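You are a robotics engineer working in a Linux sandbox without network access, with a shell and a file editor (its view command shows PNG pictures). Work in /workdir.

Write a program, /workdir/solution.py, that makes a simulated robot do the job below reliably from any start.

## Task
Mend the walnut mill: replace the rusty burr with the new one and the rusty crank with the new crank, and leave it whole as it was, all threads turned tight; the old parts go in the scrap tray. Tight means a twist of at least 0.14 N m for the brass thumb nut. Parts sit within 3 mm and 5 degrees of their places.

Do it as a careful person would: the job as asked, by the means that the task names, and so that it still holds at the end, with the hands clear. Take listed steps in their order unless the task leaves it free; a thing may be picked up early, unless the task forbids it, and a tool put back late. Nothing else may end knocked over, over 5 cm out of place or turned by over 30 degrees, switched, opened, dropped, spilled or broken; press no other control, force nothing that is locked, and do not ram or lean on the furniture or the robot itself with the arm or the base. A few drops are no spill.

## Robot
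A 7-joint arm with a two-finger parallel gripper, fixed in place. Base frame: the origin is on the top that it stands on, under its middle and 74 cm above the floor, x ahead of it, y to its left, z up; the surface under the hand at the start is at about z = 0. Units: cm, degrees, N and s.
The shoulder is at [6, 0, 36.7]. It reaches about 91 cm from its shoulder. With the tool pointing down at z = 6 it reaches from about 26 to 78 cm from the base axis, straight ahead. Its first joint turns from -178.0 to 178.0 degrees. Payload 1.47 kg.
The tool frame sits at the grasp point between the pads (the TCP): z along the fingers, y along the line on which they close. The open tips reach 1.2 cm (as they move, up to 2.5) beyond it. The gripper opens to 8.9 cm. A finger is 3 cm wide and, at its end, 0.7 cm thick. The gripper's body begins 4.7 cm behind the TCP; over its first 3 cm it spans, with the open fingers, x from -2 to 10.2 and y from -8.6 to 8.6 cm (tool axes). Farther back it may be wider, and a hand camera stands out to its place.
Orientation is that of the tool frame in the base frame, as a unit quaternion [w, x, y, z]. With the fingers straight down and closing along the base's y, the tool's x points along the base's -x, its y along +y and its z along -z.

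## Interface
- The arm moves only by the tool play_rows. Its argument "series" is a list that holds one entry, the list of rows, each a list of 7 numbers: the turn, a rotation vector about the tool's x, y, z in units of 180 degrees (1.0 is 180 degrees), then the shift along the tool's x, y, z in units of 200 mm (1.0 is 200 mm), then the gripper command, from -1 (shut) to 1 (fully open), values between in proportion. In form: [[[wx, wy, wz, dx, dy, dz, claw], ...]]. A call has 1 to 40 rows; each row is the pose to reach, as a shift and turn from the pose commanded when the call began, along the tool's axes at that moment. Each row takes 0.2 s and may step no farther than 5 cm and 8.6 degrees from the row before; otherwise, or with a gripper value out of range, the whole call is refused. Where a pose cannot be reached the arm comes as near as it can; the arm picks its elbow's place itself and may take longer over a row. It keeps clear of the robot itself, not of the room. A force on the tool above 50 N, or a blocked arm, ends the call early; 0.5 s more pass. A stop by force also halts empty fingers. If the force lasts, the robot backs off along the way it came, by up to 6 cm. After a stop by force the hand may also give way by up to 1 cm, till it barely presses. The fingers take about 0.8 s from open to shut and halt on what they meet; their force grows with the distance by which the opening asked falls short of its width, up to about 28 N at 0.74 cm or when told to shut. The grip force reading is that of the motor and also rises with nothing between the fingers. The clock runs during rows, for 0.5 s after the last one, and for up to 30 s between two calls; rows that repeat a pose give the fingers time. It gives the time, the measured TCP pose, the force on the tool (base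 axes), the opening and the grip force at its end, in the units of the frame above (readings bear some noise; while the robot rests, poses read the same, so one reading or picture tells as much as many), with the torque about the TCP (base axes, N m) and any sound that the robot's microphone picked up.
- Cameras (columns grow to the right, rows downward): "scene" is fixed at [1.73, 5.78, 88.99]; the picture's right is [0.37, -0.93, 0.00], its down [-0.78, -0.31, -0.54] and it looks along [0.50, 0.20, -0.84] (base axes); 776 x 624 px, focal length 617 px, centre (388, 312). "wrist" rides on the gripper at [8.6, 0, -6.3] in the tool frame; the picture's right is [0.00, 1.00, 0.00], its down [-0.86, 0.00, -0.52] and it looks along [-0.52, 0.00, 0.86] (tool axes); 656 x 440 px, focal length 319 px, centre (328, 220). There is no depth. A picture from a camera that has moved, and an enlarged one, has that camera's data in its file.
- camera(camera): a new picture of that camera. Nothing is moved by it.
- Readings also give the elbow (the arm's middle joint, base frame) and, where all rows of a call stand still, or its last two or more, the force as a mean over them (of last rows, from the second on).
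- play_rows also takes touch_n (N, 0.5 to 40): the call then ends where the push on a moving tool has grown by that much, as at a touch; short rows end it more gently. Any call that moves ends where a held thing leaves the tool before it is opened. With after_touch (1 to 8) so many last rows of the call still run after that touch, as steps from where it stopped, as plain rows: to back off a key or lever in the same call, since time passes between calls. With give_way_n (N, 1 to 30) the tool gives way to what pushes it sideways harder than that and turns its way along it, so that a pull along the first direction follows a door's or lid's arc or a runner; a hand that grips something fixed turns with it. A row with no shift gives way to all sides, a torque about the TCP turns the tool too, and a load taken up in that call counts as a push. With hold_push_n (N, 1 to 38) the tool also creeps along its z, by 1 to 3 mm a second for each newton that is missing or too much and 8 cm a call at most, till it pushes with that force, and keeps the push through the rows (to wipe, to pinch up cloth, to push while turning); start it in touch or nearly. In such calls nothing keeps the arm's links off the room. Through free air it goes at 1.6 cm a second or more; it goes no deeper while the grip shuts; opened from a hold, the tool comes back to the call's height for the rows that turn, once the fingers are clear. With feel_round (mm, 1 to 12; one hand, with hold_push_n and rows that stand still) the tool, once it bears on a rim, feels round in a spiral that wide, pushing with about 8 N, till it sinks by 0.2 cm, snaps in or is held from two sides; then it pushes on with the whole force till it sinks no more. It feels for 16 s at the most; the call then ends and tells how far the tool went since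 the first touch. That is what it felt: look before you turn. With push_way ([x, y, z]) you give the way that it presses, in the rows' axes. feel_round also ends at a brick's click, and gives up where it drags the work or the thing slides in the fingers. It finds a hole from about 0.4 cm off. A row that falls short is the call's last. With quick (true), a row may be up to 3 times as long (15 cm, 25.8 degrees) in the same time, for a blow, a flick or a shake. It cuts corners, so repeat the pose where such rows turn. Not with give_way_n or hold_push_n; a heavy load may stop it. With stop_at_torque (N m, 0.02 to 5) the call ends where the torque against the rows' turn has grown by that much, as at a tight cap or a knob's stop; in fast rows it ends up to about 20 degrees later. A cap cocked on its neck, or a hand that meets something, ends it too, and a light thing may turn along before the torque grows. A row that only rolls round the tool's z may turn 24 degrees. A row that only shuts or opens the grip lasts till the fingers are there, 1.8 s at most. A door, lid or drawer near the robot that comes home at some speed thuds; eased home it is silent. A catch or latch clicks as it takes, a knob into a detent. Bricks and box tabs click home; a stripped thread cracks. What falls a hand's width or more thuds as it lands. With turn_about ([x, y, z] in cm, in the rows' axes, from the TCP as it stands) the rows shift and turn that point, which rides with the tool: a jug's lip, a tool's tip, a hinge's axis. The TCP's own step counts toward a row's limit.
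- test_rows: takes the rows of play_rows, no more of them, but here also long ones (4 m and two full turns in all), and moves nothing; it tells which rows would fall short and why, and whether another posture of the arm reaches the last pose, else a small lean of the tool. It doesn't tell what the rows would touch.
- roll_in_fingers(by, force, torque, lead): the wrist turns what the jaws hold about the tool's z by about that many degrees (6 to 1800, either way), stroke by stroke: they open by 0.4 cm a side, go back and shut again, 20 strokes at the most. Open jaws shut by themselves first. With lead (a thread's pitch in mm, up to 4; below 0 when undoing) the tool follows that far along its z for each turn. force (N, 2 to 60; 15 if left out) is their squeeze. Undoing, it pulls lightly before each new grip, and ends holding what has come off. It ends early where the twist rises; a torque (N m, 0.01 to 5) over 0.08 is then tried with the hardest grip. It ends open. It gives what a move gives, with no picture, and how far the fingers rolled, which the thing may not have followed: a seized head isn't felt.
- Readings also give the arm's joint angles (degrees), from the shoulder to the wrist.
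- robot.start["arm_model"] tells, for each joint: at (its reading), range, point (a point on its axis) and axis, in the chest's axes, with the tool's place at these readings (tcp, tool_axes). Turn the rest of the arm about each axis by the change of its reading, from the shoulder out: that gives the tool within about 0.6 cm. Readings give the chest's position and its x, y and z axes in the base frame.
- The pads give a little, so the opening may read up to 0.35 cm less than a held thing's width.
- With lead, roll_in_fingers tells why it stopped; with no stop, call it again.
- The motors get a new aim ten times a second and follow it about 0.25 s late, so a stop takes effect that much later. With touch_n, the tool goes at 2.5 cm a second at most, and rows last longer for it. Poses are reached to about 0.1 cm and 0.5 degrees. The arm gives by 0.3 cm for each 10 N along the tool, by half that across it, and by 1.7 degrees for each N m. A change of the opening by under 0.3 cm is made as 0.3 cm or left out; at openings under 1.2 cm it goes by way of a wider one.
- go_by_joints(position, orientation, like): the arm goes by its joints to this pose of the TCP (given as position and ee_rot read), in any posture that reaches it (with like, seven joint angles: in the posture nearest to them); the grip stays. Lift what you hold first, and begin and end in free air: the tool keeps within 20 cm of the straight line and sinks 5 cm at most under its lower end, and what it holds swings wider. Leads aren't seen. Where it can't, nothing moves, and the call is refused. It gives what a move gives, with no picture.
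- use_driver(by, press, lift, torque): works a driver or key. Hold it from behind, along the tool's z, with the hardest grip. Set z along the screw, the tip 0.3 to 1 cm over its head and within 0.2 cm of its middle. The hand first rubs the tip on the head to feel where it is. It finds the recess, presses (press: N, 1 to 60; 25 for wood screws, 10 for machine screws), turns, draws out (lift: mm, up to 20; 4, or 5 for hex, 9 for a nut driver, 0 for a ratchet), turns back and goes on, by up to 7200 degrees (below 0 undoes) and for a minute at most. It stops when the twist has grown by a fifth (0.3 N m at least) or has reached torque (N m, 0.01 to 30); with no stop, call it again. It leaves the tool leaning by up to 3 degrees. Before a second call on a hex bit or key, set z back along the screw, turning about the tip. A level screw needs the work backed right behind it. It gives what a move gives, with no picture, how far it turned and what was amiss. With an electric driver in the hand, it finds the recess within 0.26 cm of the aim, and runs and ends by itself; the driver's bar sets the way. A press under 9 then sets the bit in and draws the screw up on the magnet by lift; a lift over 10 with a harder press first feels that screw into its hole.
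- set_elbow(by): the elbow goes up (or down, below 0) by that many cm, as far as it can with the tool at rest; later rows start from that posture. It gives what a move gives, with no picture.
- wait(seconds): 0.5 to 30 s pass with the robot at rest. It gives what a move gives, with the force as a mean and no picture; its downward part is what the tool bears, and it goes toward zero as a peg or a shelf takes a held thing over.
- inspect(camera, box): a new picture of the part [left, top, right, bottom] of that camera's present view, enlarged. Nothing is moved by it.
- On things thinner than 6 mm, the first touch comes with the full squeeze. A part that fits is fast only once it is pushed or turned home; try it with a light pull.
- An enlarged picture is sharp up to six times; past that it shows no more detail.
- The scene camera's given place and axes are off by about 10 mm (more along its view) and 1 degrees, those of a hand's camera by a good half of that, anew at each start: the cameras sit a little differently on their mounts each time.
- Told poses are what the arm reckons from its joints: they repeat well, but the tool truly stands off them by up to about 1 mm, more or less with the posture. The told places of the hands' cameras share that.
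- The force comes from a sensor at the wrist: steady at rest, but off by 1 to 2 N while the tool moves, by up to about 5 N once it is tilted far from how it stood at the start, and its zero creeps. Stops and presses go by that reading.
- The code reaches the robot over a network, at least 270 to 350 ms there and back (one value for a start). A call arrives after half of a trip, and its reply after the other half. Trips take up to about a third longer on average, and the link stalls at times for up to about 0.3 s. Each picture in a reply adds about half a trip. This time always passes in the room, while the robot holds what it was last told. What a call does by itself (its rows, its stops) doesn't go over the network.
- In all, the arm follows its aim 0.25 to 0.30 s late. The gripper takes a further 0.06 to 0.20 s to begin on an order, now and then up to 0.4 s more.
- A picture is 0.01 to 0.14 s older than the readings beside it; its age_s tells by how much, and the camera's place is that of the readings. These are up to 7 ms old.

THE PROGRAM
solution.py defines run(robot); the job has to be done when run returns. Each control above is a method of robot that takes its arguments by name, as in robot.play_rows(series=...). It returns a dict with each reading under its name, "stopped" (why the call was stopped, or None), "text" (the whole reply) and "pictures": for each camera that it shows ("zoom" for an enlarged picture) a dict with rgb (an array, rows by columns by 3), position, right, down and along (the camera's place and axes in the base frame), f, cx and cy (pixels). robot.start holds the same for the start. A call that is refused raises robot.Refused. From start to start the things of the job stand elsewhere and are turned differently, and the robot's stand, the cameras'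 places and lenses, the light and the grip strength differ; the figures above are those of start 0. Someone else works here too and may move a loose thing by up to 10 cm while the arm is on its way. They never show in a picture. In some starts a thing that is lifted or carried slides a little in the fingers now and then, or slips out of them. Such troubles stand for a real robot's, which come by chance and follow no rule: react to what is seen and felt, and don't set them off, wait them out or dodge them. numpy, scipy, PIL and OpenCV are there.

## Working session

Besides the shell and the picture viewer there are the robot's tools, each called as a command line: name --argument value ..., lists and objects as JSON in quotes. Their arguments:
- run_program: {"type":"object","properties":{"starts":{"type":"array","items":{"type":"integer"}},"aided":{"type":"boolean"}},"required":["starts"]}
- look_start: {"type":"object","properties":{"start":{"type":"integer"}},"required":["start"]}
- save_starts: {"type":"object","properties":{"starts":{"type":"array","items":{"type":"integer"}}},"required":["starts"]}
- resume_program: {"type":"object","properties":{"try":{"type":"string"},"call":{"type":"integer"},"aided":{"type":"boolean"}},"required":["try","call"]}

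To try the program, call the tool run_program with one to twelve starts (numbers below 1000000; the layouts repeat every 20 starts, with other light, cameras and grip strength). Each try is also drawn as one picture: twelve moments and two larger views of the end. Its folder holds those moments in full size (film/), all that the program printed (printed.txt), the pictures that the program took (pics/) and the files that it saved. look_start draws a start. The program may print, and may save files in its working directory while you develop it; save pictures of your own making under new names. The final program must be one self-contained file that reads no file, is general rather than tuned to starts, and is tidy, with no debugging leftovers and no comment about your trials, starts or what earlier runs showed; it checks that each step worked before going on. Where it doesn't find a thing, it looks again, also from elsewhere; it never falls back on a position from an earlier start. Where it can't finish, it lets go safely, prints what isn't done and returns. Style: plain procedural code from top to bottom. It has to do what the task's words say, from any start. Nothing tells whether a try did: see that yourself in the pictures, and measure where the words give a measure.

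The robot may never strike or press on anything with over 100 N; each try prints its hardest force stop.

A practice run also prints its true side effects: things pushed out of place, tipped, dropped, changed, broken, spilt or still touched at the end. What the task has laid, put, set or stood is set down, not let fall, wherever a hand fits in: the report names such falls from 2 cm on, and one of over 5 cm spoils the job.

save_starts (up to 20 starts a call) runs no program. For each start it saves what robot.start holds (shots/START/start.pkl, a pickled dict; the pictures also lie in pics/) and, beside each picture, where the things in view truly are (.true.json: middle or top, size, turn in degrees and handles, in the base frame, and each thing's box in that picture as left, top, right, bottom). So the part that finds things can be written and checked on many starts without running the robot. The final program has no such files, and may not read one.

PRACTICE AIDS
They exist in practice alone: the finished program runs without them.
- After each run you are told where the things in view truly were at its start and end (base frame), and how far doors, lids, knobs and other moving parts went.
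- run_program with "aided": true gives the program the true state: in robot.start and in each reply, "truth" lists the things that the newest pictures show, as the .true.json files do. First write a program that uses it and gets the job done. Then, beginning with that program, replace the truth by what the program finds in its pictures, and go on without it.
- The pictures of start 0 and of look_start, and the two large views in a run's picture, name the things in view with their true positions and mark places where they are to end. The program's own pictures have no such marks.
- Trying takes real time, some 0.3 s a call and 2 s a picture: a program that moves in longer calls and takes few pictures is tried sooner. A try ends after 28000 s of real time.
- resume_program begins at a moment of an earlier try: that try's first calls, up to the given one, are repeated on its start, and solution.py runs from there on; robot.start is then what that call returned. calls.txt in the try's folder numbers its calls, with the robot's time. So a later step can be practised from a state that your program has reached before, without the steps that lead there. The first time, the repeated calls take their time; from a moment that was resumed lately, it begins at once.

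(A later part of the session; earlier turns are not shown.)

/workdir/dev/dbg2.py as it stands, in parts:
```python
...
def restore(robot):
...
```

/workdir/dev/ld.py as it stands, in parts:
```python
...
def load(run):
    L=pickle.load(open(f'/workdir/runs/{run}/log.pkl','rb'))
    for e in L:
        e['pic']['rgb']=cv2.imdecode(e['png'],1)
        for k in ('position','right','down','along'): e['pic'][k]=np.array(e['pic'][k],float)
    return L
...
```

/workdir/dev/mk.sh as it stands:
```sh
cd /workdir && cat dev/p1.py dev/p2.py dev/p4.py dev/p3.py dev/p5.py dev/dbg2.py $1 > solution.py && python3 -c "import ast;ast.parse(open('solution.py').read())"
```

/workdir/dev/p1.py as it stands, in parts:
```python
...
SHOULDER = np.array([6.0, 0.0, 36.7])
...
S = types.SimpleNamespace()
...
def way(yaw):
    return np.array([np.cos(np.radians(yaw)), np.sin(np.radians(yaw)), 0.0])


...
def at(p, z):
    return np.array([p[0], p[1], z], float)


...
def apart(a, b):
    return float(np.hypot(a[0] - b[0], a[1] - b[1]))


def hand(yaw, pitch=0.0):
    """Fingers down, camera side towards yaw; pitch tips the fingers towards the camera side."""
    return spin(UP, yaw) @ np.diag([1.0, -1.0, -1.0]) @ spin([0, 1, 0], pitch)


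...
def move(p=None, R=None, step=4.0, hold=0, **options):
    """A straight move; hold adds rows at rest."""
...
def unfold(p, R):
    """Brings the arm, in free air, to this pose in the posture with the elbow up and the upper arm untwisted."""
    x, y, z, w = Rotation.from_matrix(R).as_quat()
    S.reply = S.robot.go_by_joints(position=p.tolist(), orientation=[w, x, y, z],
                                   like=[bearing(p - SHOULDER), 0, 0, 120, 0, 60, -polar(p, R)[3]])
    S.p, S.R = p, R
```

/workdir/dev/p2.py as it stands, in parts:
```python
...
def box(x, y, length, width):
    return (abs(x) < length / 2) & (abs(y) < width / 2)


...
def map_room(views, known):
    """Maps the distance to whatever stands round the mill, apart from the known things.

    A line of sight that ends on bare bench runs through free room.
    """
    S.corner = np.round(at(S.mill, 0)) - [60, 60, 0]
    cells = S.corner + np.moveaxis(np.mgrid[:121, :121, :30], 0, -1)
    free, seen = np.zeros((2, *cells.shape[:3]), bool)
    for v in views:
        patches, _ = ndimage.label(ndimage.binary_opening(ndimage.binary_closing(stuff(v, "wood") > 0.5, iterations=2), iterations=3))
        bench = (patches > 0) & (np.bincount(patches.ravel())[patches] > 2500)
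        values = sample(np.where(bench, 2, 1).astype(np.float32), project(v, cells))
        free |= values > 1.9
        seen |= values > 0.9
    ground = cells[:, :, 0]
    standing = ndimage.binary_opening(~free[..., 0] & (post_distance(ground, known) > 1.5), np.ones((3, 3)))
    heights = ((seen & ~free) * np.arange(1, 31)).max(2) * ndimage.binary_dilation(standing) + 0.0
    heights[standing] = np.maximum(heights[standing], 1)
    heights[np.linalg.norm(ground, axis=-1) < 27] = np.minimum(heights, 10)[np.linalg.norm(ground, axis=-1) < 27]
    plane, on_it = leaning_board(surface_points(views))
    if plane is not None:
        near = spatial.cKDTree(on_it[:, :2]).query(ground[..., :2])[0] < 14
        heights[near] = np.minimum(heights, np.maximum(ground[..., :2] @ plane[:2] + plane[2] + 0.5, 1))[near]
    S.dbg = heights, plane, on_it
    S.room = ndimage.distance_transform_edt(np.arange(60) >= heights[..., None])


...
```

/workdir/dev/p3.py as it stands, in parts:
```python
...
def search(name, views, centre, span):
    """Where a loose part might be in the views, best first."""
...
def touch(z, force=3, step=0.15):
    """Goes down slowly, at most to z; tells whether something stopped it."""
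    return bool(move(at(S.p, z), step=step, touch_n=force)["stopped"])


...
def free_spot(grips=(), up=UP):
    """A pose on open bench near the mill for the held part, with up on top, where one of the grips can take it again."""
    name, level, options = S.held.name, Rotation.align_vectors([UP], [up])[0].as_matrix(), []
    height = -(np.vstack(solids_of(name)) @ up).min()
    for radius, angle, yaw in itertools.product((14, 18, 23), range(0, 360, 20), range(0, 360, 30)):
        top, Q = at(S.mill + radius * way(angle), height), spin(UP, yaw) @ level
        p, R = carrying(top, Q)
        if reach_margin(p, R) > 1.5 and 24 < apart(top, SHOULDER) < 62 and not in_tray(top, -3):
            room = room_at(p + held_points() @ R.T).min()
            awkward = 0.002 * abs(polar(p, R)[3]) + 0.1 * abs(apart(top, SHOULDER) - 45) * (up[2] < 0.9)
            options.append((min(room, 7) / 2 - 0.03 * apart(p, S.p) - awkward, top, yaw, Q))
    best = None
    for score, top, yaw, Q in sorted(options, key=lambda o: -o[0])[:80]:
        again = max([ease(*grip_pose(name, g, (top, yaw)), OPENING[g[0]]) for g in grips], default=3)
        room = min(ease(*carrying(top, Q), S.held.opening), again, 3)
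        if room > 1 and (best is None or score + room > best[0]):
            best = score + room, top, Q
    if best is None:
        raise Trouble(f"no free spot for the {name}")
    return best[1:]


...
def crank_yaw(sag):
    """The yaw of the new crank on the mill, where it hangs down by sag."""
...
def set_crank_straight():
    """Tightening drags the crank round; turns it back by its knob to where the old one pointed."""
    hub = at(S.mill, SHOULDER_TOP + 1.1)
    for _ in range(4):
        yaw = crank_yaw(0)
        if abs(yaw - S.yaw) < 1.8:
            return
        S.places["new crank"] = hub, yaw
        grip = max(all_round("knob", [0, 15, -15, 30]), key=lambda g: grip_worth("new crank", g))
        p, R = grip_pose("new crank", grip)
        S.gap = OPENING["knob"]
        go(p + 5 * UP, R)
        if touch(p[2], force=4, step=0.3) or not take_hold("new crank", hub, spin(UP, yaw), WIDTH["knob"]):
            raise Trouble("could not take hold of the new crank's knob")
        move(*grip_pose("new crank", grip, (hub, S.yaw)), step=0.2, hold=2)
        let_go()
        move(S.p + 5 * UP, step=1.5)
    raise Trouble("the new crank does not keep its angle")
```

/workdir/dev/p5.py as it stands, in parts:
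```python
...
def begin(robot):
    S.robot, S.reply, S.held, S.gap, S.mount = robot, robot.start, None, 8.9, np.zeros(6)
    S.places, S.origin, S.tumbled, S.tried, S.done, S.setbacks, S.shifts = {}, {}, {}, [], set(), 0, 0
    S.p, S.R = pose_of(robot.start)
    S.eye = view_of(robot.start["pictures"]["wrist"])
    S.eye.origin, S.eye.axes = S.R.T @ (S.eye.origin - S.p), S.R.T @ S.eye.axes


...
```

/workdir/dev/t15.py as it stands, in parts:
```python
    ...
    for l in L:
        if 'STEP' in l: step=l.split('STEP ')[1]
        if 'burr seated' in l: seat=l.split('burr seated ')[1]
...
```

View /workdir/runs/076_start311/film.png

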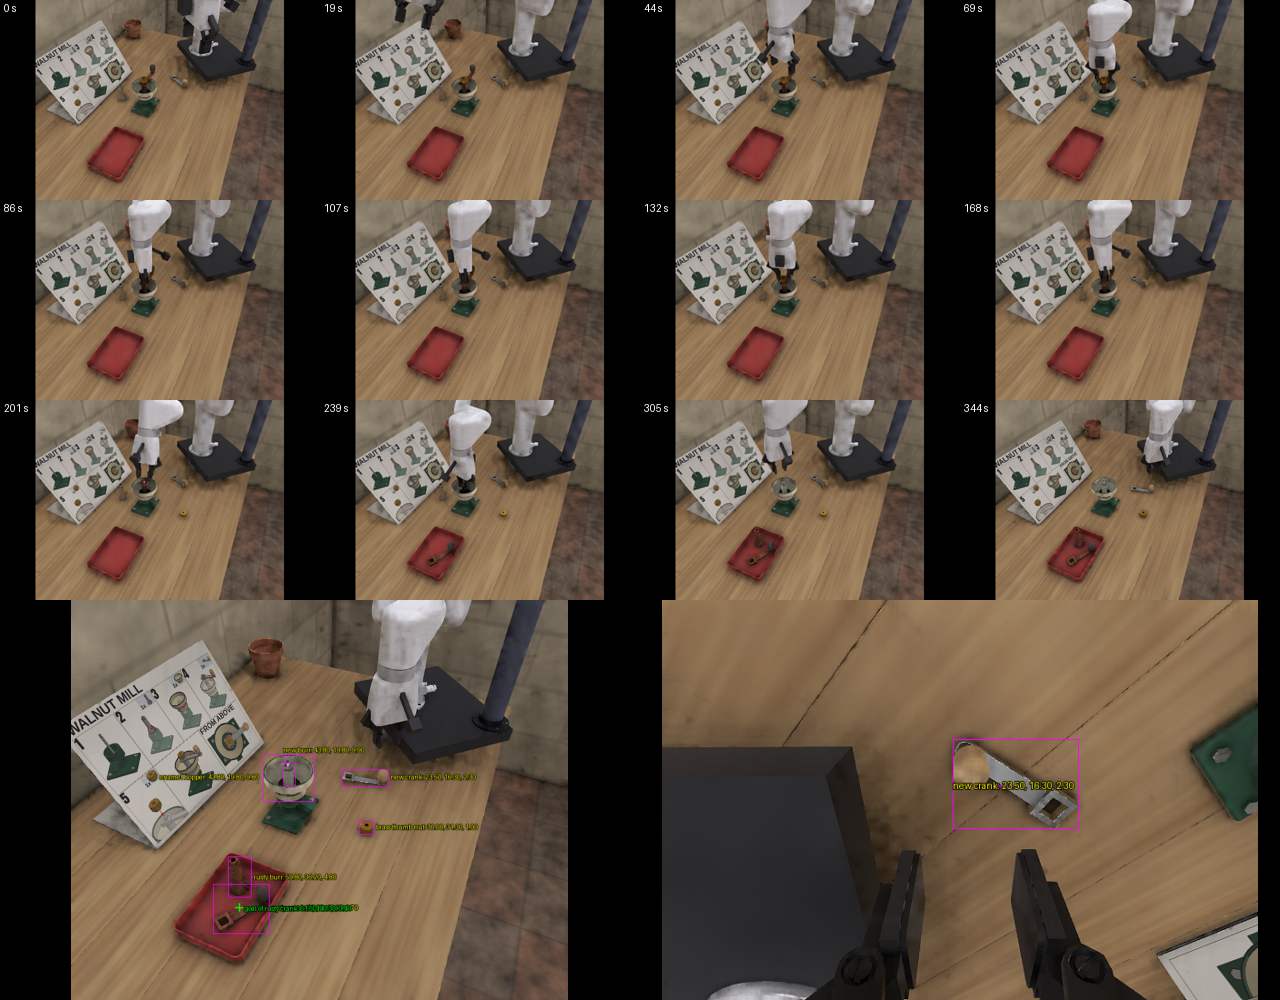

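```bash
cd /workdir; FIRST=1 python3 dev/rs.py 076_start311:153; cat > dev/e20.py <<'E'

def run(robot):
    restore(robot)
    print(touch(S.p[2]-2.8), S.reply['text'][:600])
    def test(p,R):
        rows=[[*map(float,Rotation.from_matrix(S.R.T@R).as_rotvec()/np.pi),*map(float,S.R.T@(p-S.p)/20),-1.]]
        return robot.test_rows(series=[rows])['text']
    for x,y,yaw in [(19.7,17.8,90),(20.7,18.8,90),(21.7,19.8,90),(19.7,17.8,45),(19.7,17.8,0),(22,17.8,90),(22,14,90),(24,14,90),(26,10,90),(28,0,90),(26,0,0),(16,22,90),(16,24,135),(10,24,90)]:
        print(x,y,yaw,test(np.array([x,y,3.2]),hand(yaw))[:330])
    H=(S.room==0).sum(2); c=S.corner.astype(int)
    for x in range(24,5,-1): print('%3d'%x,''.join('%3d'%H[x-c[0],y-c[1]] for y in range(24,-4,-1)))
E
sh dev/mk.sh "dev/state.py dev/e20.py"
```

```text
(no output)
```

resume_program --try "076_start311" --call 153

```text
start 311: the program ran to its end; ended at 341 s after 15 calls; force stops 0; side effects: wm crank is still touched; picture: runs/077_start311/film.png
truly, at the start (base frame, cm): new burr middle [52.6, 11.1, 4.4], turned 114.0 degrees; enamel hopper middle [43.8, 19.8, 9.8], turned -135.0 degrees; new crank middle [22.4, 10.0, 2.3], turned 105.0 degrees; brass thumb nut middle [43.8, 19.8, 15.3], turned -135.0 degrees; rusty burr middle [43.8, 19.8, 9.9], turned -135.0 degrees; rusty crank middle [40.9, 16.9, 15.5], turned -135.0 degrees; scrap top [61.5, 40.3, 0.4], turned -135.0 degrees
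truly, at the end (base frame, cm): new burr middle [43.8, 19.8, 9.9], turned 136.0 degrees; enamel hopper middle [43.8, 19.8, 9.8], turned -135.0 degrees; new crank middle [23.3, 15.6, 4.3], turned 150.0 degrees; brass thumb nut middle [30.0, 31.3, 1.0], turned -87.0 degrees; rusty burr middle [59.8, 36.2, 4.8], turned -131.0 degrees; rusty crank middle [60.3, 42.1, 2.7], turned -165.0 degrees; scrap top [61.5, 40.3, 0.4], turned -135.0 degrees
 every row is in reach
28 0 90 every row is in reach
26 0 0 every row is in reach
16 22 90 would fall short: row 1 (row 1: the arm would meet the robot's body; short by 6.4 cm and 0.0 degrees; no clear posture reaches the last pose from here; it does with the tool turned by [-21.0, -21.0, 0.0] degrees about the base axes)
16 24 135 would fall short: row 1 (row 1: the arm would meet the robot's body; short by 7.9 cm and 44.0 degrees; no clear posture reaches the last pose from here; it does with the tool turned by [-30.0, 0.0, 0.0] degrees about the base axes)
10 24 90 would fall short: row 1 (row 1: the arm would meet the robot's body; short by 11.9 cm and 0.0 degrees; no clear posture reaches the last pose from here; it does with the tool turned by [-11.0, -11.0, 0.0] degrees about the base axes)
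 24   0  0  0  0  0  0  0  0  0  0  0  0  0  0  0  0  0  0  0  0  0  0  0  0  0  0  0  0
 23   0  0  0  0  0  0  0  0  0  0  0  0  0  0  0  0  0  0  0  0  0  0  0  0  0  0  0  0
 22   0  0  0  0  0  0  0  0  0  0  0  0  0  0  0  0  0  0  0  0  0  0  0  0  0  0  0  0
 21   0  0  0  0  0  0  0  0  0  0  0  0  0  0  0  0  0  0  0  0  0  0  0  0  0  0  0  0
 20   0  0  0  0  0  0  0  0  0  0  0  0  0  0  0  0  0  0  0  0  0  0  0  0  0  0  0  0
 19   0  0  0  0  0  0  0  0  0  0  0  0  0  0  0  0  0  0  0  0  0  0  0  0  0  0  0  0
 18   0  0  0  0  0  0  0  0  0  0  0  0  0  0  0  0  0  0  0  0  0  0  0  0  0  0  0  0
 17   0  0  0  0  0  0  0  0  0  0  0  0  0  0  0  0  0  0  0  0  0  0  0  0  0  0  0  0
 16   0  0  0  0  0  0  0  0  0  0  0  0  0  0  0  0  0  0  0  0  0  0  0  0  0  0  0  0
 15   0  0  0  0  0  0  0  0  0  0  0  0  0  0  0  0  0  0  0  0  0  0  0  0  0  0  0  0
 14   0  0  0  0  0  0  0  0  0  0  0  0  0  0  0  0  0  0  0  0  0  0  0  0  0  0  0  0
 13   0  0  0  0  0  0  0  0  0  0  0  0  0  0  0  0  0  0  0  0 10 10 10 10 10 10  0  0
 12   0  0  0  0  0  0  0  0  0  0  0  0  0  0  0  0  0 10 10 10 10 10 10 10 10 10 10 10
 11   0  0  0  0  0  0  0  0  0  0  0  0  0  0  0  0 10 10 10 10 10 10 10 10 10 10 10 10
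 10   0  0  0  0  0  0  0  0  0  0  0 10 10 10  0 10 10 10 10 10 10 10 10 10 10 10 10 10
  9   0  0  0  0  0  0  0  0  0  0 10 10 10 10 10 10 10 10 10 10 10 10 10 10 10 10 10 10
  8   0  0  0  0  0  0  0  0  0  0 10 10 10 10 10 10 10 10 10 10 10 10 10 10 10 10 10 10
  7   0  0  0  0  0  0  0  0  0  0 10 10 10 10 10 10 10 10 10 10 10 10 10 10 10 10 10 10
  6   0  0  0  0  0 10 10 10 10 10 10 10 10 10 10 10 10 10 10 10 10 10 10 10 10 10 10 10
```

```bash
cd /workdir; head -12 runs/077_start311/printed.txt | cut -c1-700; python3 -c "
import pickle
for s in (0,3,8,11,16):
    d=pickle.load(open(f'/workdir/shots/{s}/start.pkl','rb')); print(s,[k for k in d if k not in('pictures',)], d['arm_model'].keys()); break
"
```

```text
False time_s: 335.2
position: [19.67, 17.84, 6.4]
ee_rot: [-0.001, 0.706, 0.708, 0.0]
force: [-0.5, 0.3, -0.8]
moment: [-0.04, -0.06, 0.0]
finger_gap: 2.37
grasp_force: 27.5
joint angles: [49.2, 4.9, -0.1, 176.0, -9.6, -0.9, -31.4]
elbow: [10.98, 5.8, 65.51]
out of reach, approached as far as the arm can: row 3 (row 3: the arm would meet the robot's body; short by 0.3 cm and 0.0 degrees)
joints allow a turn about the tool's z of: [160.0, -160.0]
chest position: [-0.0, 0.02, 36.71]
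0 ['stopped', 'text', 'time_s', 'position', 'ee_rot', 'force', 'moment', 'finger_gap', 'grasp_force', 'joint angles', 'elbow', 'chest position', 'chest axes', 'arm_model'] dict_keys(['at', 'range', 'point', 'axis', 'slides', 'tcp', 'tool_axes'])
```

```bash
cd /workdir; grep -E "^[0-9.]+ [0-9.]+ [0-9]+ " runs/077_start311/printed.txt | cut -c1-130; cat > dev/e21.py <<'E'

import re
def run(robot):
    begin(robot)
    move(at(S.p,45)); unfold(np.array([42.,0,40]),hand(0))
    def short(poses):
        rows=[[*map(float,Rotation.from_matrix(S.R.T@R).as_rotvec()/np.pi),*map(float,S.R.T@(p-S.p)/20),0.] for p,R in poses]
        t=robot.test_rows(series=[rows])['text']; m=re.search(r'row (\d+): ([^;]*);',t)
        return (int(m[1]),m[2]) if m else (None,'')
    for turn in (0,90):
        for az in (-60,-45,-30,0,15,30,45,60,75):
            rs=np.arange(36,17,-0.5)
            k,why=short([(at(40*way(az),12),hand(az+turn))]+[(at(r*way(az),3.2),hand(az+turn)) for r in rs])
            print(turn,az,rs[k-2] if k else None,why[:40])
E
sh dev/mk.sh dev/e21.py
```

```text
19.7 17.8 90 would fall short: row 1 (row 1: the arm would meet the robot's body; short by 3.2 cm and 0.0 degrees; no clear postur
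20.7 18.8 90 would fall short: row 1 (row 1: the arm would meet the robot's body; short by 3.5 cm and 0.0 degrees; another posture
21.7 19.8 90 would fall short: row 1 (row 1: the arm would meet the robot's body; short by 4.3 cm and 0.0 degrees; another posture
19.7 17.8 45 would fall short: row 1 (row 1: the arm would meet the robot's body; short by 3.2 cm and 46.0 degrees; another postur
19.7 17.8 0 would fall short: row 1 (row 1: the arm would meet the robot's body; short by 3.2 cm and 90.0 degrees; another posture
22 17.8 90 every row is in reach
22 14 90 would fall short: row 1 (row 1: the arm would meet the robot's body; short by 5.5 cm and 0.0 degrees; another posture of 
24 14 90 every row is in reach
26 10 90 every row is in reach
28 0 90 every row is in reach
26 0 0 every row is in reach
16 22 90 would fall short: row 1 (row 1: the arm would meet the robot's body; short by 6.4 cm and 0.0 degrees; no clear posture re
16 24 135 would fall short: row 1 (row 1: the arm would meet the robot's body; short by 7.9 cm and 44.0 degrees; no clear posture 
10 24 90 would fall short: row 1 (row 1: the arm would meet the robot's body; short by 11.9 cm and 0.0 degrees; no clear posture r
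```

run_program --starts '[11,311,8]' --aided true

```text
start 11: the program ran to its end; ended at 12 s after 20 calls; force stops 0; side effects: none; picture: runs/078_start11/film.png
truly, at the start (base frame, cm): new burr middle [52.6, 11.1, 4.4], turned 114.0 degrees; enamel hopper middle [43.8, 19.8, 9.8], turned -135.0 degrees; new crank middle [22.4, 10.0, 2.3], turned 105.0 degrees; brass thumb nut middle [43.8, 19.8, 15.3], turned -135.0 degrees; rusty burr middle [43.8, 19.8, 9.9], turned -135.0 degrees; rusty crank middle [40.9, 16.9, 15.5], turned -135.0 degrees; scrap top [61.5, 40.3, 0.4], turned -135.0 degrees; leaflet middle [64.9, -0.4, 13.3], turned -138.0 degrees; clay flower pot middle [31.1, -45.3, 4.9], turned -135.0 degrees
truly, at the end (base frame, cm): new burr middle [52.6, 11.1, 4.4], turned 114.0 degrees; enamel hopper middle [43.8, 19.8, 9.8], turned -135.0 degrees; new crank middle [22.4, 10.0, 2.3], turned 105.0 degrees; brass thumb nut middle [43.8, 19.8, 15.3], turned -135.0 degrees; rusty burr middle [43.8, 19.8, 9.9], turned -135.0 degrees; rusty crank middle [40.9, 16.9, 15.5], turned -135.0 degrees; scrap top [61.5, 40.3, 0.4], turned -135.0 degrees; leaflet middle [64.9, -0.4, 13.3], turned -138.0 degrees
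0 -60 19.0 the arm would meet the robot's body
0 -45 20.5 the arm would meet the robot's body
0 -30 20.0 the arm would meet the robot's body
0 0 19.5 the arm would meet the robot's body
0 15 19.0 the arm would meet the robot's body
0 30 21.0 the arm would meet the robot's body
0 45 26.0 the arm would meet the robot's body
0 60 27.5 the arm would meet the robot's body
0 75 25.0 the arm would meet the robot's body
90 -60 23.5 the arm would meet the robot's body
90 -45 27.0 the arm would meet the robot's body
90 -30 24.5 the arm would meet the robot's body
90 0 22.0 the arm would meet the robot's body
90 15 22.5 the arm would meet the robot's body
90 30 24.5 the arm would meet the robot's body
90 45 28.5 the arm would meet the robot's body
90 60 33.5 the arm would meet the robot's body
90 75 30.5 the arm would meet the robot's body

start 311: the program ran to its end; ended at 12 s after 20 calls; force stops 0; side effects: none; picture: runs/078_start311/film.png
truly, at the start (base frame, cm): new burr middle [52.6, 11.1, 4.4], turned 114.0 degrees; enamel hopper middle [43.8, 19.8, 9.8], turned -135.0 degrees; new crank middle [22.4, 10.0, 2.3], turned 105.0 degrees; brass thumb nut middle [43.8, 19.8, 15.3], turned -135.0 degrees; rusty burr middle [43.8, 19.8, 9.9], turned -135.0 degrees; rusty crank middle [40.9, 16.9, 15.5], turned -135.0 degrees; scrap top [61.5, 40.3, 0.4], turned -135.0 degrees
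truly, at the end (base frame, cm): new burr middle [52.6, 11.1, 4.4], turned 114.0 degrees; enamel hopper middle [43.8, 19.8, 9.8], turned -135.0 degrees; new crank middle [22.4, 10.0, 2.3], turned 105.0 degrees; brass thumb nut middle [43.8, 19.8, 15.3], turned -135.0 degrees; rusty burr middle [43.8, 19.8, 9.9], turned -135.0 degrees; rusty crank middle [40.9, 16.9, 15.5], turned -135.0 degrees; scrap top [61.5, 40.3, 0.4], turned -135.0 degrees; leaflet middle [64.9, -0.4, 13.3], turned -138.0 degrees
0 -60 19.0 the arm would meet the robot's body
0 -45 20.5 the arm would meet the robot's body
0 -30 20.0 the arm would meet the robot's body
0 0 19.5 the arm would meet the robot's body
0 15 19.0 the arm would meet the robot's body
0 30 21.0 the arm would meet the robot's body
0 45 26.0 the arm would meet the robot's body
0 60 27.5 the arm would meet the robot's body
0 75 25.0 the arm would meet the robot's body
90 -60 23.5 the arm would meet the robot's body
90 -45 27.0 the arm would meet the robot's body
90 -30 24.5 the arm would meet the robot's body
90 0 22.0 the arm would meet the robot's body
90 15 23.5 the arm would meet the robot's body
90 30 24.5 the arm would meet the robot's body
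90 45 28.5 the arm would meet the robot's body
90 60 33.5 the arm would meet the robot's body
90 75 31.0 the arm would meet the robot's body

start 8: the program ran to its end; ended at 12 s after 20 calls; force stops 0; side effects: none; picture: runs/078_start8/film.png
truly, at the start (base frame, cm): new burr middle [21.7, -2.9, 4.4], turned -40.0 degrees; enamel hopper middle [50.0, -7.0, 9.8], turned 180.0 degrees; new crank middle [29.4, -5.5, 2.3], turned 80.0 degrees; brass thumb nut middle [50.0, -7.0, 15.3], turned -180.0 degrees; rusty burr middle [50.0, -7.0, 9.9], turned 180.0 degrees; rusty crank middle [45.9, -7.0, 15.5], turned -180.0 degrees; scrap top [77.0, -5.0, 0.4], turned 180.0 degrees; leaflet middle [41.1, -41.0, 13.3], turned 175.0 degrees
truly, at the end (base frame, cm): new burr middle [21.7, -2.9, 4.4], turned -40.0 degrees; enamel hopper middle [50.0, -7.0, 9.8], turned 180.0 degrees; new crank middle [29.4, -5.5, 2.3], turned 80.0 degrees; brass thumb nut middle [50.0, -7.0, 15.3], turned -180.0 degrees; rusty burr middle [50.0, -7.0, 9.9], turned 180.0 degrees; rusty crank middle [45.9, -7.0, 15.5], turned -180.0 degrees; scrap top [77.0, -5.0, 0.4], turned 180.0 degrees
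0 -60 19.0 the arm would meet the robot's body
0 -45 20.5 the arm would meet the robot's body
0 -30 20.0 the arm would meet the robot's body
0 0 19.5 the arm would meet the robot's body
0 15 19.0 the arm would meet the robot's body
0 30 21.0 the arm would meet the robot's body
0 45 26.0 the arm would meet the robot's body
0 60 27.5 the arm would meet the robot's body
0 75 25.0 the arm would meet the robot's body
90 -60 23.5 the arm would meet the robot's body
90 -45 27.0 the arm would meet the robot's body
90 -30 24.5 the arm would meet the robot's body
90 0 22.0 the arm would meet the robot's body
90 15 23.5 the arm would meet the robot's body
90 30 24.5 the arm would meet the robot's body
90 45 28.5 the arm would meet the robot's body
90 60 33.5 the arm would meet the robot's body
90 75 30.5 the arm would meet the robot's body
```

```bash
cd /workdir; paste runs/078_start11/printed.txt runs/078_start311/printed.txt runs/078_start8/printed.txt | sed "s/the arm would meet the robot's body/BODY/g" | cut -c1-160
```

```text
0 -60 19.0 BODY	0 -60 19.0 BODY	0 -60 19.0 BODY
0 -45 20.5 BODY	0 -45 20.5 BODY	0 -45 20.5 BODY
0 -30 20.0 BODY	0 -30 20.0 BODY	0 -30 20.0 BODY
0 0 19.5 BODY	0 0 19.5 BODY	0 0 19.5 BODY
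0 15 19.0 BODY	0 15 19.0 BODY	0 15 19.0 BODY
0 30 21.0 BODY	0 30 21.0 BODY	0 30 21.0 BODY
0 45 26.0 BODY	0 45 26.0 BODY	0 45 26.0 BODY
0 60 27.5 BODY	0 60 27.5 BODY	0 60 27.5 BODY
0 75 25.0 BODY	0 75 25.0 BODY	0 75 25.0 BODY
90 -60 23.5 BODY	90 -60 23.5 BODY	90 -60 23.5 BODY
90 -45 27.0 BODY	90 -45 27.0 BODY	90 -45 27.0 BODY
90 -30 24.5 BODY	90 -30 24.5 BODY	90 -30 24.5 BODY
90 0 22.0 BODY	90 0 22.0 BODY	90 0 22.0 BODY
90 15 22.5 BODY	90 15 23.5 BODY	90 15 23.5 BODY
90 30 24.5 BODY	90 30 24.5 BODY	90 30 24.5 BODY
90 45 28.5 BODY	90 45 28.5 BODY	90 45 28.5 BODY
90 60 33.5 BODY	90 60 33.5 BODY	90 60 33.5 BODY
90 75 30.5 BODY	90 75 31.0 BODY	90 75 30.5 BODY
```

```bash
cd /workdir; python3 - <<'E'
def sub(f,a,b,n=1):
    s=open(f).read(); assert s.count(a)==n,(f,a,s.count(a)); open(f,'w').write(s.replace(a,b))
f='dev/p3.py'
sub('dev/p2.py','''    heights[np.linalg.norm(ground, axis=-1) < 27] = np.minimum(heights, 10)[np.linalg.norm(ground, axis=-1) < 27]
''','''    by_robot = np.linalg.norm(ground, axis=-1) < 27
    heights[by_robot] = np.minimum(heights, 10)[by_robot]
    heights[box(ground[..., 0], ground[..., 1] - 4, 29, 37)] = 11      # the arm keeps this clear of its own base
''')
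sub(f,'''            options.append((min(room, 7) / 2 - 0.03 * apart(p, S.p) - awkward, top, yaw, Q))''',
'''            awkward += 0.2 * max(30 - apart(p, SHOULDER), 0)
            options.append((min(room, 7) / 2 - 0.03 * apart(p, S.p) - awkward, top, yaw, Q))''')
sub(f,'''    for _ in range(4):
        yaw = crank_yaw(0)
        if abs(yaw - S.yaw) < 1.8:
''','''    for allowed in (1.8, 2.5, 3, 3.5, 3.5):
        yaw = crank_yaw(0)
        if abs(yaw - S.yaw) < allowed:
''')
sub('dev/t15.py',"if 'STEP' in l","if ' STEP ' in l")
E
python3 dev/t15.py | grep 076_ | cut -c1-110; sh dev/mk.sh
```

```text
076_start310 n 1 off(arm,left) [-0.  0.] hand 92 seat [ 0.04 -0.04  0.  ]  1.66 0.87 H None
076_start312 n 1 off(arm,left) [-0.  0.] hand -89 seat [-0.06 -0.01  0.13]  0.93 0.88 H None
076_start313 n 2 off(arm,left) [ 0.   -0.11] hand -90 seat [ 0.02 -0.04  0.  ]  0.51 0.86 H None
076_start314 n 1 off(arm,left) [-0.  0.] hand -89 seat [-0.01 -0.04  0.07]  1.72 0.82 H None
076_start315 n 2 off(arm,left) [ 0.   -0.11] hand -89 seat [-0.06  0.01 -0.01]  1.15 0.88 H None
076_start316 n 4 off(arm,left) [0.11 0.  ] hand -89 seat [0.04 0.   0.04]  1.28 0.93 H None
076_start317 n 1 off(arm,left) [-0.  0.] hand -88 seat [ 0.05 -0.05 -0.01]  1.91 0.85 H None
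076_start318 n 1 off(arm,left) [-0.  0.] hand 92 seat [ 0.04 -0.04  0.06]  1.78 0.86 H None
076_start319 n 2 off(arm,left) [-0.01  0.11] hand 92 seat [-0.02  0.08  0.14]  1.61 0.88 H None
076_start325 n 5 off(arm,left) [0.11 0.  ] hand 92 seat [-0.02 -0.05 -0.  ]  1.55 0.82 H None
076_start329 n 1 off(arm,left) [-0.  0.] hand 92 seat [ 0.01 -0.02 -0.02]  1.47 0.87 H None
```

run_program --starts '[331,328,320,333,326,330,323,336,321,338,335,337]'

```text
start 331: the program ran to its end; ended at 918 s after 419 calls; force stops 0; side effects: none; picture: runs/079_start331/film.png
truly, at the start (base frame, cm): new burr middle [52.6, 11.1, 4.4], turned 114.0 degrees; enamel hopper middle [43.8, 19.8, 9.8], turned -135.0 degrees; new crank middle [22.4, 10.0, 2.3], turned 105.0 degrees; brass thumb nut middle [43.8, 19.8, 15.3], turned -135.0 degrees; rusty burr middle [43.8, 19.8, 9.9], turned -135.0 degrees; rusty crank middle [40.9, 16.9, 15.5], turned -135.0 degrees; scrap top [61.5, 40.3, 0.4], turned -135.0 degrees
truly, at the end (base frame, cm): new burr middle [43.9, 19.8, 9.9], turned -136.0 degrees; enamel hopper middle [43.8, 19.8, 9.8], turned -135.0 degrees; new crank middle [41.0, 16.9, 15.5], turned -135.0 degrees; brass thumb nut middle [43.8, 19.8, 15.3], turned 31.0 degrees; rusty burr middle [60.3, 36.2, 4.8], turned -132.0 degrees; rusty crank middle [60.8, 42.1, 2.7], turned -165.0 degrees; scrap top [61.5, 40.3, 0.4], turned -135.0 degrees; leaflet middle [64.9, -0.4, 13.3], turned -138.0 degrees; scrap tray middle [61.5, 40.3, 1.4], turned -135.0 degrees

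start 328: the program ran to its end; ended at 1008 s after 483 calls; force stops 0; side effects: none; picture: runs/079_start328/film.png
truly, at the start (base frame, cm): new burr middle [21.7, -2.9, 4.4], turned -40.0 degrees; enamel hopper middle [50.0, -7.0, 9.8], turned 180.0 degrees; new crank middle [29.4, -5.5, 2.3], turned 80.0 degrees; brass thumb nut middle [50.0, -7.0, 15.3], turned -180.0 degrees; rusty burr middle [50.0, -7.0, 9.9], turned 180.0 degrees; rusty crank middle [45.9, -7.0, 15.5], turned -180.0 degrees; scrap top [77.0, -5.0, 0.4], turned 180.0 degrees
truly, at the end (base frame, cm): new burr middle [50.0, -7.0, 9.9], turned 1.0 degrees; enamel hopper middle [50.0, -7.0, 9.8], turned 180.0 degrees; new crank middle [45.9, -7.0, 15.5], turned -179.0 degrees; brass thumb nut middle [50.0, -7.0, 15.3], turned -29.0 degrees; rusty burr middle [80.0, -7.7, 4.8], turned -171.0 degrees; rusty crank middle [78.5, -2.9, 2.7], turned 31.0 degrees; scrap top [77.0, -5.0, 0.4], turned 180.0 degrees; scrap tray middle [77.0, -5.0, 1.4], turned 180.0 degrees; leaflet middle [41.1, -41.0, 13.3], turned 175.0 degrees

start 320: the program ran to its end; ended at 564 s after 263 calls; force stops 0; side effects: none; picture: runs/079_start320/film.png
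truly, at the start (base frame, cm): new burr middle [46.4, 11.4, 4.4], turned -16.0 degrees; enamel hopper middle [54.5, 23.3, 9.8], turned -135.0 degrees; new crank middle [26.6, 6.7, 2.3], turned 126.0 degrees; brass thumb nut middle [54.5, 23.3, 15.3], turned -135.0 degrees; rusty burr middle [54.5, 23.3, 9.9], turned -135.0 degrees; rusty crank middle [51.5, 20.4, 15.5], turned -135.0 degrees; scrap top [72.1, 43.8, 0.4], turned -135.0 degrees
truly, at the end (base frame, cm): new burr middle [54.5, 23.3, 9.9], turned 46.0 degrees; enamel hopper middle [54.5, 23.3, 9.8], turned -135.0 degrees; new crank middle [51.7, 20.4, 15.5], turned -134.0 degrees; brass thumb nut middle [54.5, 23.3, 15.3], turned 10.0 degrees; rusty burr middle [70.5, 45.6, 4.8], turned -127.0 degrees; rusty crank middle [74.4, 43.1, 2.7], turned 31.0 degrees; scrap top [72.2, 43.8, 0.4], turned -135.0 degrees; leaflet middle [59.8, -1.3, 13.3], turned -130.0 degrees; scrap tray middle [72.2, 43.8, 1.4], turned -135.0 degrees

start 333: the program ran to its end; ended at 584 s after 272 calls; force stops 0; side effects: none; picture: runs/079_start333/film.png
truly, at the start (base frame, cm): new burr middle [26.5, 3.2, 4.4], turned 119.0 degrees; enamel hopper middle [50.9, 26.9, 9.8], turned -135.0 degrees; new crank middle [48.3, 3.1, 2.3], turned -143.0 degrees; brass thumb nut middle [50.9, 26.9, 15.3], turned -135.0 degrees; rusty burr middle [50.9, 26.9, 9.9], turned -135.0 degrees; rusty crank middle [48.0, 24.0, 15.5], turned -135.0 degrees; scrap top [68.6, 47.4, 0.4], turned -135.0 degrees
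truly, at the end (base frame, cm): new burr middle [51.0, 26.8, 9.9], turned 133.0 degrees; enamel hopper middle [50.9, 26.9, 9.8], turned -135.0 degrees; new crank middle [48.1, 24.0, 15.5], turned -135.0 degrees; brass thumb nut middle [50.9, 26.9, 15.3], turned 38.0 degrees; rusty burr middle [70.9, 45.4, 4.8], turned -134.0 degrees; rusty crank middle [67.2, 48.4, 2.7], turned 76.0 degrees; scrap top [68.6, 47.4, 0.4], turned -135.0 degrees; leaflet middle [68.3, -1.8, 13.3], turned -129.0 degrees; scrap tray middle [68.6, 47.4, 1.4], turned -135.0 degrees

start 326: the program ran to its end; ended at 562 s after 272 calls; force stops 0; side effects: none; picture: runs/079_start326/film.png
truly, at the start (base frame, cm): new burr middle [51.1, 12.7, 4.4], turned 113.0 degrees; enamel hopper middle [43.8, 19.8, 9.8], turned -135.0 degrees; new crank middle [30.3, 12.9, 2.3], turned 82.0 degrees; brass thumb nut middle [43.8, 19.8, 15.3], turned -135.0 degrees; rusty burr middle [43.8, 19.8, 9.9], turned -135.0 degrees; rusty crank middle [40.9, 16.9, 15.5], turned -135.0 degrees; scrap top [61.5, 40.3, 0.4], turned -135.0 degrees; leaflet middle [59.8, -4.8, 13.3], turned -137.0 degrees
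truly, at the end (base frame, cm): new burr middle [43.8, 19.8, 9.9], turned -135.0 degrees; enamel hopper middle [43.8, 19.8, 9.8], turned -135.0 degrees; new crank middle [40.9, 16.8, 15.5], turned -135.0 degrees; brass thumb nut middle [43.8, 19.8, 15.3], turned 34.0 degrees; rusty burr middle [59.8, 36.2, 4.8], turned -132.0 degrees; rusty crank middle [60.3, 42.0, 2.7], turned -165.0 degrees; scrap top [61.6, 40.3, 0.4], turned -135.0 degrees; leaflet middle [59.8, -4.8, 13.3], turned -137.0 degrees; scrap tray middle [61.6, 40.3, 1.4], turned -135.0 degrees

start 330: the program ran to its end; ended at 629 s after 294 calls; force stops 0; side effects: none; picture: runs/079_start330/film.png
truly, at the start (base frame, cm): new burr middle [25.5, 28.1, 4.4], turned 120.0 degrees; enamel hopper middle [40.3, 16.3, 9.8], turned -135.0 degrees; new crank middle [31.1, -1.5, 2.3], turned -172.0 degrees; brass thumb nut middle [40.3, 16.3, 15.3], turned -135.0 degrees; rusty burr middle [40.3, 16.3, 9.9], turned -135.0 degrees; rusty crank middle [37.4, 13.3, 15.5], turned -135.0 degrees; scrap top [58.0, 36.8, 0.4], turned -135.0 degrees; leaflet middle [62.0, -10.8, 13.3], turned -132.0 degrees
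truly, at the end (base frame, cm): new burr middle [40.4, 16.3, 9.9], turned 46.0 degrees; enamel hopper middle [40.3, 16.3, 9.8], turned -135.0 degrees; new crank middle [37.4, 13.3, 15.5], turned -135.0 degrees; brass thumb nut middle [40.3, 16.3, 15.3], turned 33.0 degrees; rusty burr middle [53.5, 34.4, 4.8], turned -128.0 degrees; rusty crank middle [58.7, 34.4, 2.7], turned -105.0 degrees; scrap top [58.0, 36.8, 0.4], turned -135.0 degrees; leaflet middle [62.0, -10.8, 13.3], turned -132.0 degrees; scrap tray middle [58.0, 36.8, 1.4], turned -135.0 degrees

start 323: the program ran to its end; ended at 635 s after 300 calls; force stops 0; side effects: none; picture: runs/079_start323/film.png
truly, at the start (base frame, cm): new burr middle [30.5, 23.1, 4.4], turned 180.0 degrees; enamel hopper middle [17.0, 45.0, 9.8], turned -90.0 degrees; new crank middle [8.8, 46.7, 2.3], turned 93.0 degrees; brass thumb nut middle [17.0, 45.0, 15.3], turned -90.0 degrees; rusty burr middle [17.0, 45.0, 9.9], turned -90.0 degrees; rusty crank middle [17.0, 40.9, 15.5], turned -90.0 degrees; scrap top [15.0, 72.0, 0.4], turned -90.0 degrees; leaflet middle [44.5, 54.5, 13.3], turned -107.0 degrees; clay flower pot middle [54.0, -10.0, 4.9], turned -90.0 degrees
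truly, at the end (base frame, cm): new burr middle [17.0, 45.1, 9.9], turned -88.0 degrees; enamel hopper middle [17.0, 45.0, 9.8], turned -90.0 degrees; new crank middle [17.0, 41.0, 15.5], turned -89.0 degrees; brass thumb nut middle [17.0, 45.0, 15.3], turned 47.0 degrees; rusty burr middle [16.7, 77.1, 4.8], turned -91.0 degrees; rusty crank middle [12.9, 73.5, 2.7], turned 120.0 degrees; scrap top [15.0, 72.1, 0.4], turned -90.0 degrees; leaflet middle [44.5, 54.5, 13.3], turned -107.0 degrees; scrap tray middle [15.0, 72.1, 1.4], turned -90.0 degrees

start 336: the program ran to its end; ended at 588 s after 275 calls; force stops 0; side effects: none; picture: runs/079_start336/film.png
truly, at the start (base frame, cm): new burr middle [74.6, 16.1, 4.4], turned 176.0 degrees; enamel hopper middle [50.0, 27.0, 9.8], turned 0.0 degrees; new crank middle [38.7, 25.9, 2.3], turned -106.0 degrees; brass thumb nut middle [50.0, 27.0, 15.3], turned 0.0 degrees; rusty burr middle [50.0, 27.0, 9.9], turned 0.0 degrees; rusty crank middle [54.1, 27.0, 15.5], turned 0.0 degrees; scrap top [23.0, 25.0, 0.4], turned 0.0 degrees
truly, at the end (base frame, cm): new burr middle [50.0, 27.0, 9.9], turned -179.0 degrees; enamel hopper middle [50.0, 27.0, 9.8], turned 0.0 degrees; new crank middle [54.1, 27.0, 15.5], turned 0.0 degrees; brass thumb nut middle [50.0, 27.0, 15.3], turned 133.0 degrees; rusty burr middle [28.0, 23.2, 4.8], turned 9.0 degrees; rusty crank middle [24.6, 27.0, 2.7], turned 31.0 degrees; scrap top [23.0, 25.0, 0.4], turned 0.0 degrees; leaflet middle [51.9, 57.4, 13.3], turned 1.0 degrees; scrap tray middle [23.0, 25.0, 1.4], turned 0.0 degrees

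start 321: the program ran to its end; ended at 590 s after 271 calls; force stops 0; side effects: none; picture: runs/079_start321/film.png
truly, at the start (base frame, cm): new burr middle [41.1, 18.8, 4.4], turned 86.0 degrees; enamel hopper middle [43.8, 33.9, 9.8], turned -135.0 degrees; new crank middle [28.0, 38.7, 2.3], turned -68.0 degrees; brass thumb nut middle [43.8, 33.9, 15.3], turned -135.0 degrees; rusty burr middle [43.8, 33.9, 9.9], turned -135.0 degrees; rusty crank middle [40.9, 31.0, 15.5], turned -135.0 degrees; scrap top [61.5, 54.4, 0.4], turned -135.0 degrees
truly, at the end (base frame, cm): new burr middle [43.9, 33.9, 9.9], turned 135.0 degrees; enamel hopper middle [43.9, 33.9, 9.8], turned -135.0 degrees; new crank middle [41.1, 31.0, 15.5], turned -134.0 degrees; brass thumb nut middle [43.8, 33.9, 15.3], turned 21.0 degrees; rusty burr middle [60.7, 57.1, 4.8], turned -135.0 degrees; rusty crank middle [62.9, 52.6, 2.7], turned 14.0 degrees; scrap top [61.6, 54.5, 0.4], turned -135.0 degrees; leaflet middle [69.0, 19.1, 13.3], turned -136.0 degrees; scrap tray middle [61.6, 54.5, 1.4], turned -135.0 degrees

start 338: the program ran to its end; ended at 568 s after 257 calls; force stops 0; side effects: none; picture: runs/079_start338/film.png
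truly, at the start (base frame, cm): new burr middle [38.8, 13.8, 4.4], turned 80.0 degrees; enamel hopper middle [47.4, 30.4, 9.8], turned -135.0 degrees; new crank middle [25.3, 35.9, 2.3], turned -69.0 degrees; brass thumb nut middle [47.4, 30.4, 15.3], turned -135.0 degrees; rusty burr middle [47.4, 30.4, 9.9], turned -135.0 degrees; rusty crank middle [44.5, 27.5, 15.5], turned -135.0 degrees; scrap top [65.1, 50.9, 0.4], turned -135.0 degrees; leaflet middle [59.5, 0.3, 13.3], turned -119.0 degrees
truly, at the end (base frame, cm): new burr middle [47.4, 30.4, 9.9], turned 136.0 degrees; enamel hopper middle [47.4, 30.4, 9.8], turned -135.0 degrees; new crank middle [44.6, 27.5, 15.5], turned -135.0 degrees; brass thumb nut middle [47.4, 30.4, 15.3], turned 23.0 degrees; rusty burr middle [64.2, 53.6, 4.8], turned -127.0 degrees; rusty crank middle [66.5, 49.0, 2.7], turned 14.0 degrees; leaflet middle [59.5, 0.3, 13.3], turned -119.0 degrees; scrap tray middle [65.1, 50.9, 1.4], turned -135.0 degrees

start 335: the program ran to its end; ended at 590 s after 287 calls; force stops 0; side effects: none; picture: runs/079_start335/film.png
truly, at the start (base frame, cm): new burr middle [45.2, 10.0, 4.4], turned 116.0 degrees; enamel hopper middle [43.8, 26.9, 9.8], turned -135.0 degrees; new crank middle [32.6, 18.7, 2.3], turned -41.0 degrees; brass thumb nut middle [43.8, 26.9, 15.3], turned -135.0 degrees; rusty burr middle [43.8, 26.9, 9.9], turned -135.0 degrees; rusty crank middle [40.9, 24.0, 15.5], turned -135.0 degrees; scrap top [61.5, 47.4, 0.4], turned -135.0 degrees
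truly, at the end (base frame, cm): new burr middle [43.9, 26.9, 9.9], turned 135.0 degrees; enamel hopper middle [43.8, 26.9, 9.8], turned -135.0 degrees; new crank middle [41.0, 24.0, 15.5], turned -135.0 degrees; brass thumb nut middle [43.8, 26.9, 15.3], turned 22.0 degrees; rusty burr middle [66.7, 49.7, 4.8], turned -126.0 degrees; rusty crank middle [61.5, 49.9, 2.7], turned 75.0 degrees; scrap top [61.5, 47.4, 0.4], turned -135.0 degrees; leaflet middle [71.6, 12.1, 13.3], turned -127.0 degrees; scrap tray middle [61.5, 47.4, 1.4], turned -135.0 degrees

start 337: the program ran to its end; ended at 600 s after 287 calls; force stops 0; side effects: none; picture: runs/079_start337/film.png
truly, at the start (base frame, cm): new burr middle [66.4, -15.7, 4.4], turned -163.0 degrees; enamel hopper middle [55.0, -12.0, 9.8], turned 180.0 degrees; new crank middle [30.6, -1.5, 2.3], turned 45.0 degrees; brass thumb nut middle [55.0, -12.0, 15.3], turned -180.0 degrees; rusty burr middle [55.0, -12.0, 9.9], turned 180.0 degrees; rusty crank middle [50.9, -12.0, 15.5], turned -180.0 degrees; scrap top [82.0, -10.0, 0.4], turned 180.0 degrees; leaflet middle [48.2, -31.3, 13.3], turned -180.0 degrees
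truly, at the end (base frame, cm): new burr middle [55.0, -12.0, 9.9], turned -178.0 degrees; enamel hopper middle [55.0, -12.0, 9.8], turned -180.0 degrees; new crank middle [50.9, -12.1, 15.5], turned -180.0 degrees; brass thumb nut middle [55.0, -12.0, 15.3], turned -97.0 degrees; rusty burr middle [85.0, -7.3, 4.8], turned -165.0 degrees; rusty crank middle [83.4, -12.1, 2.7], turned -30.0 degrees; scrap top [82.0, -10.0, 0.4], turned -180.0 degrees; leaflet middle [48.2, -31.3, 13.3], turned -180.0 degrees; scrap tray middle [82.0, -10.0, 1.4], turned -180.0 degrees
```

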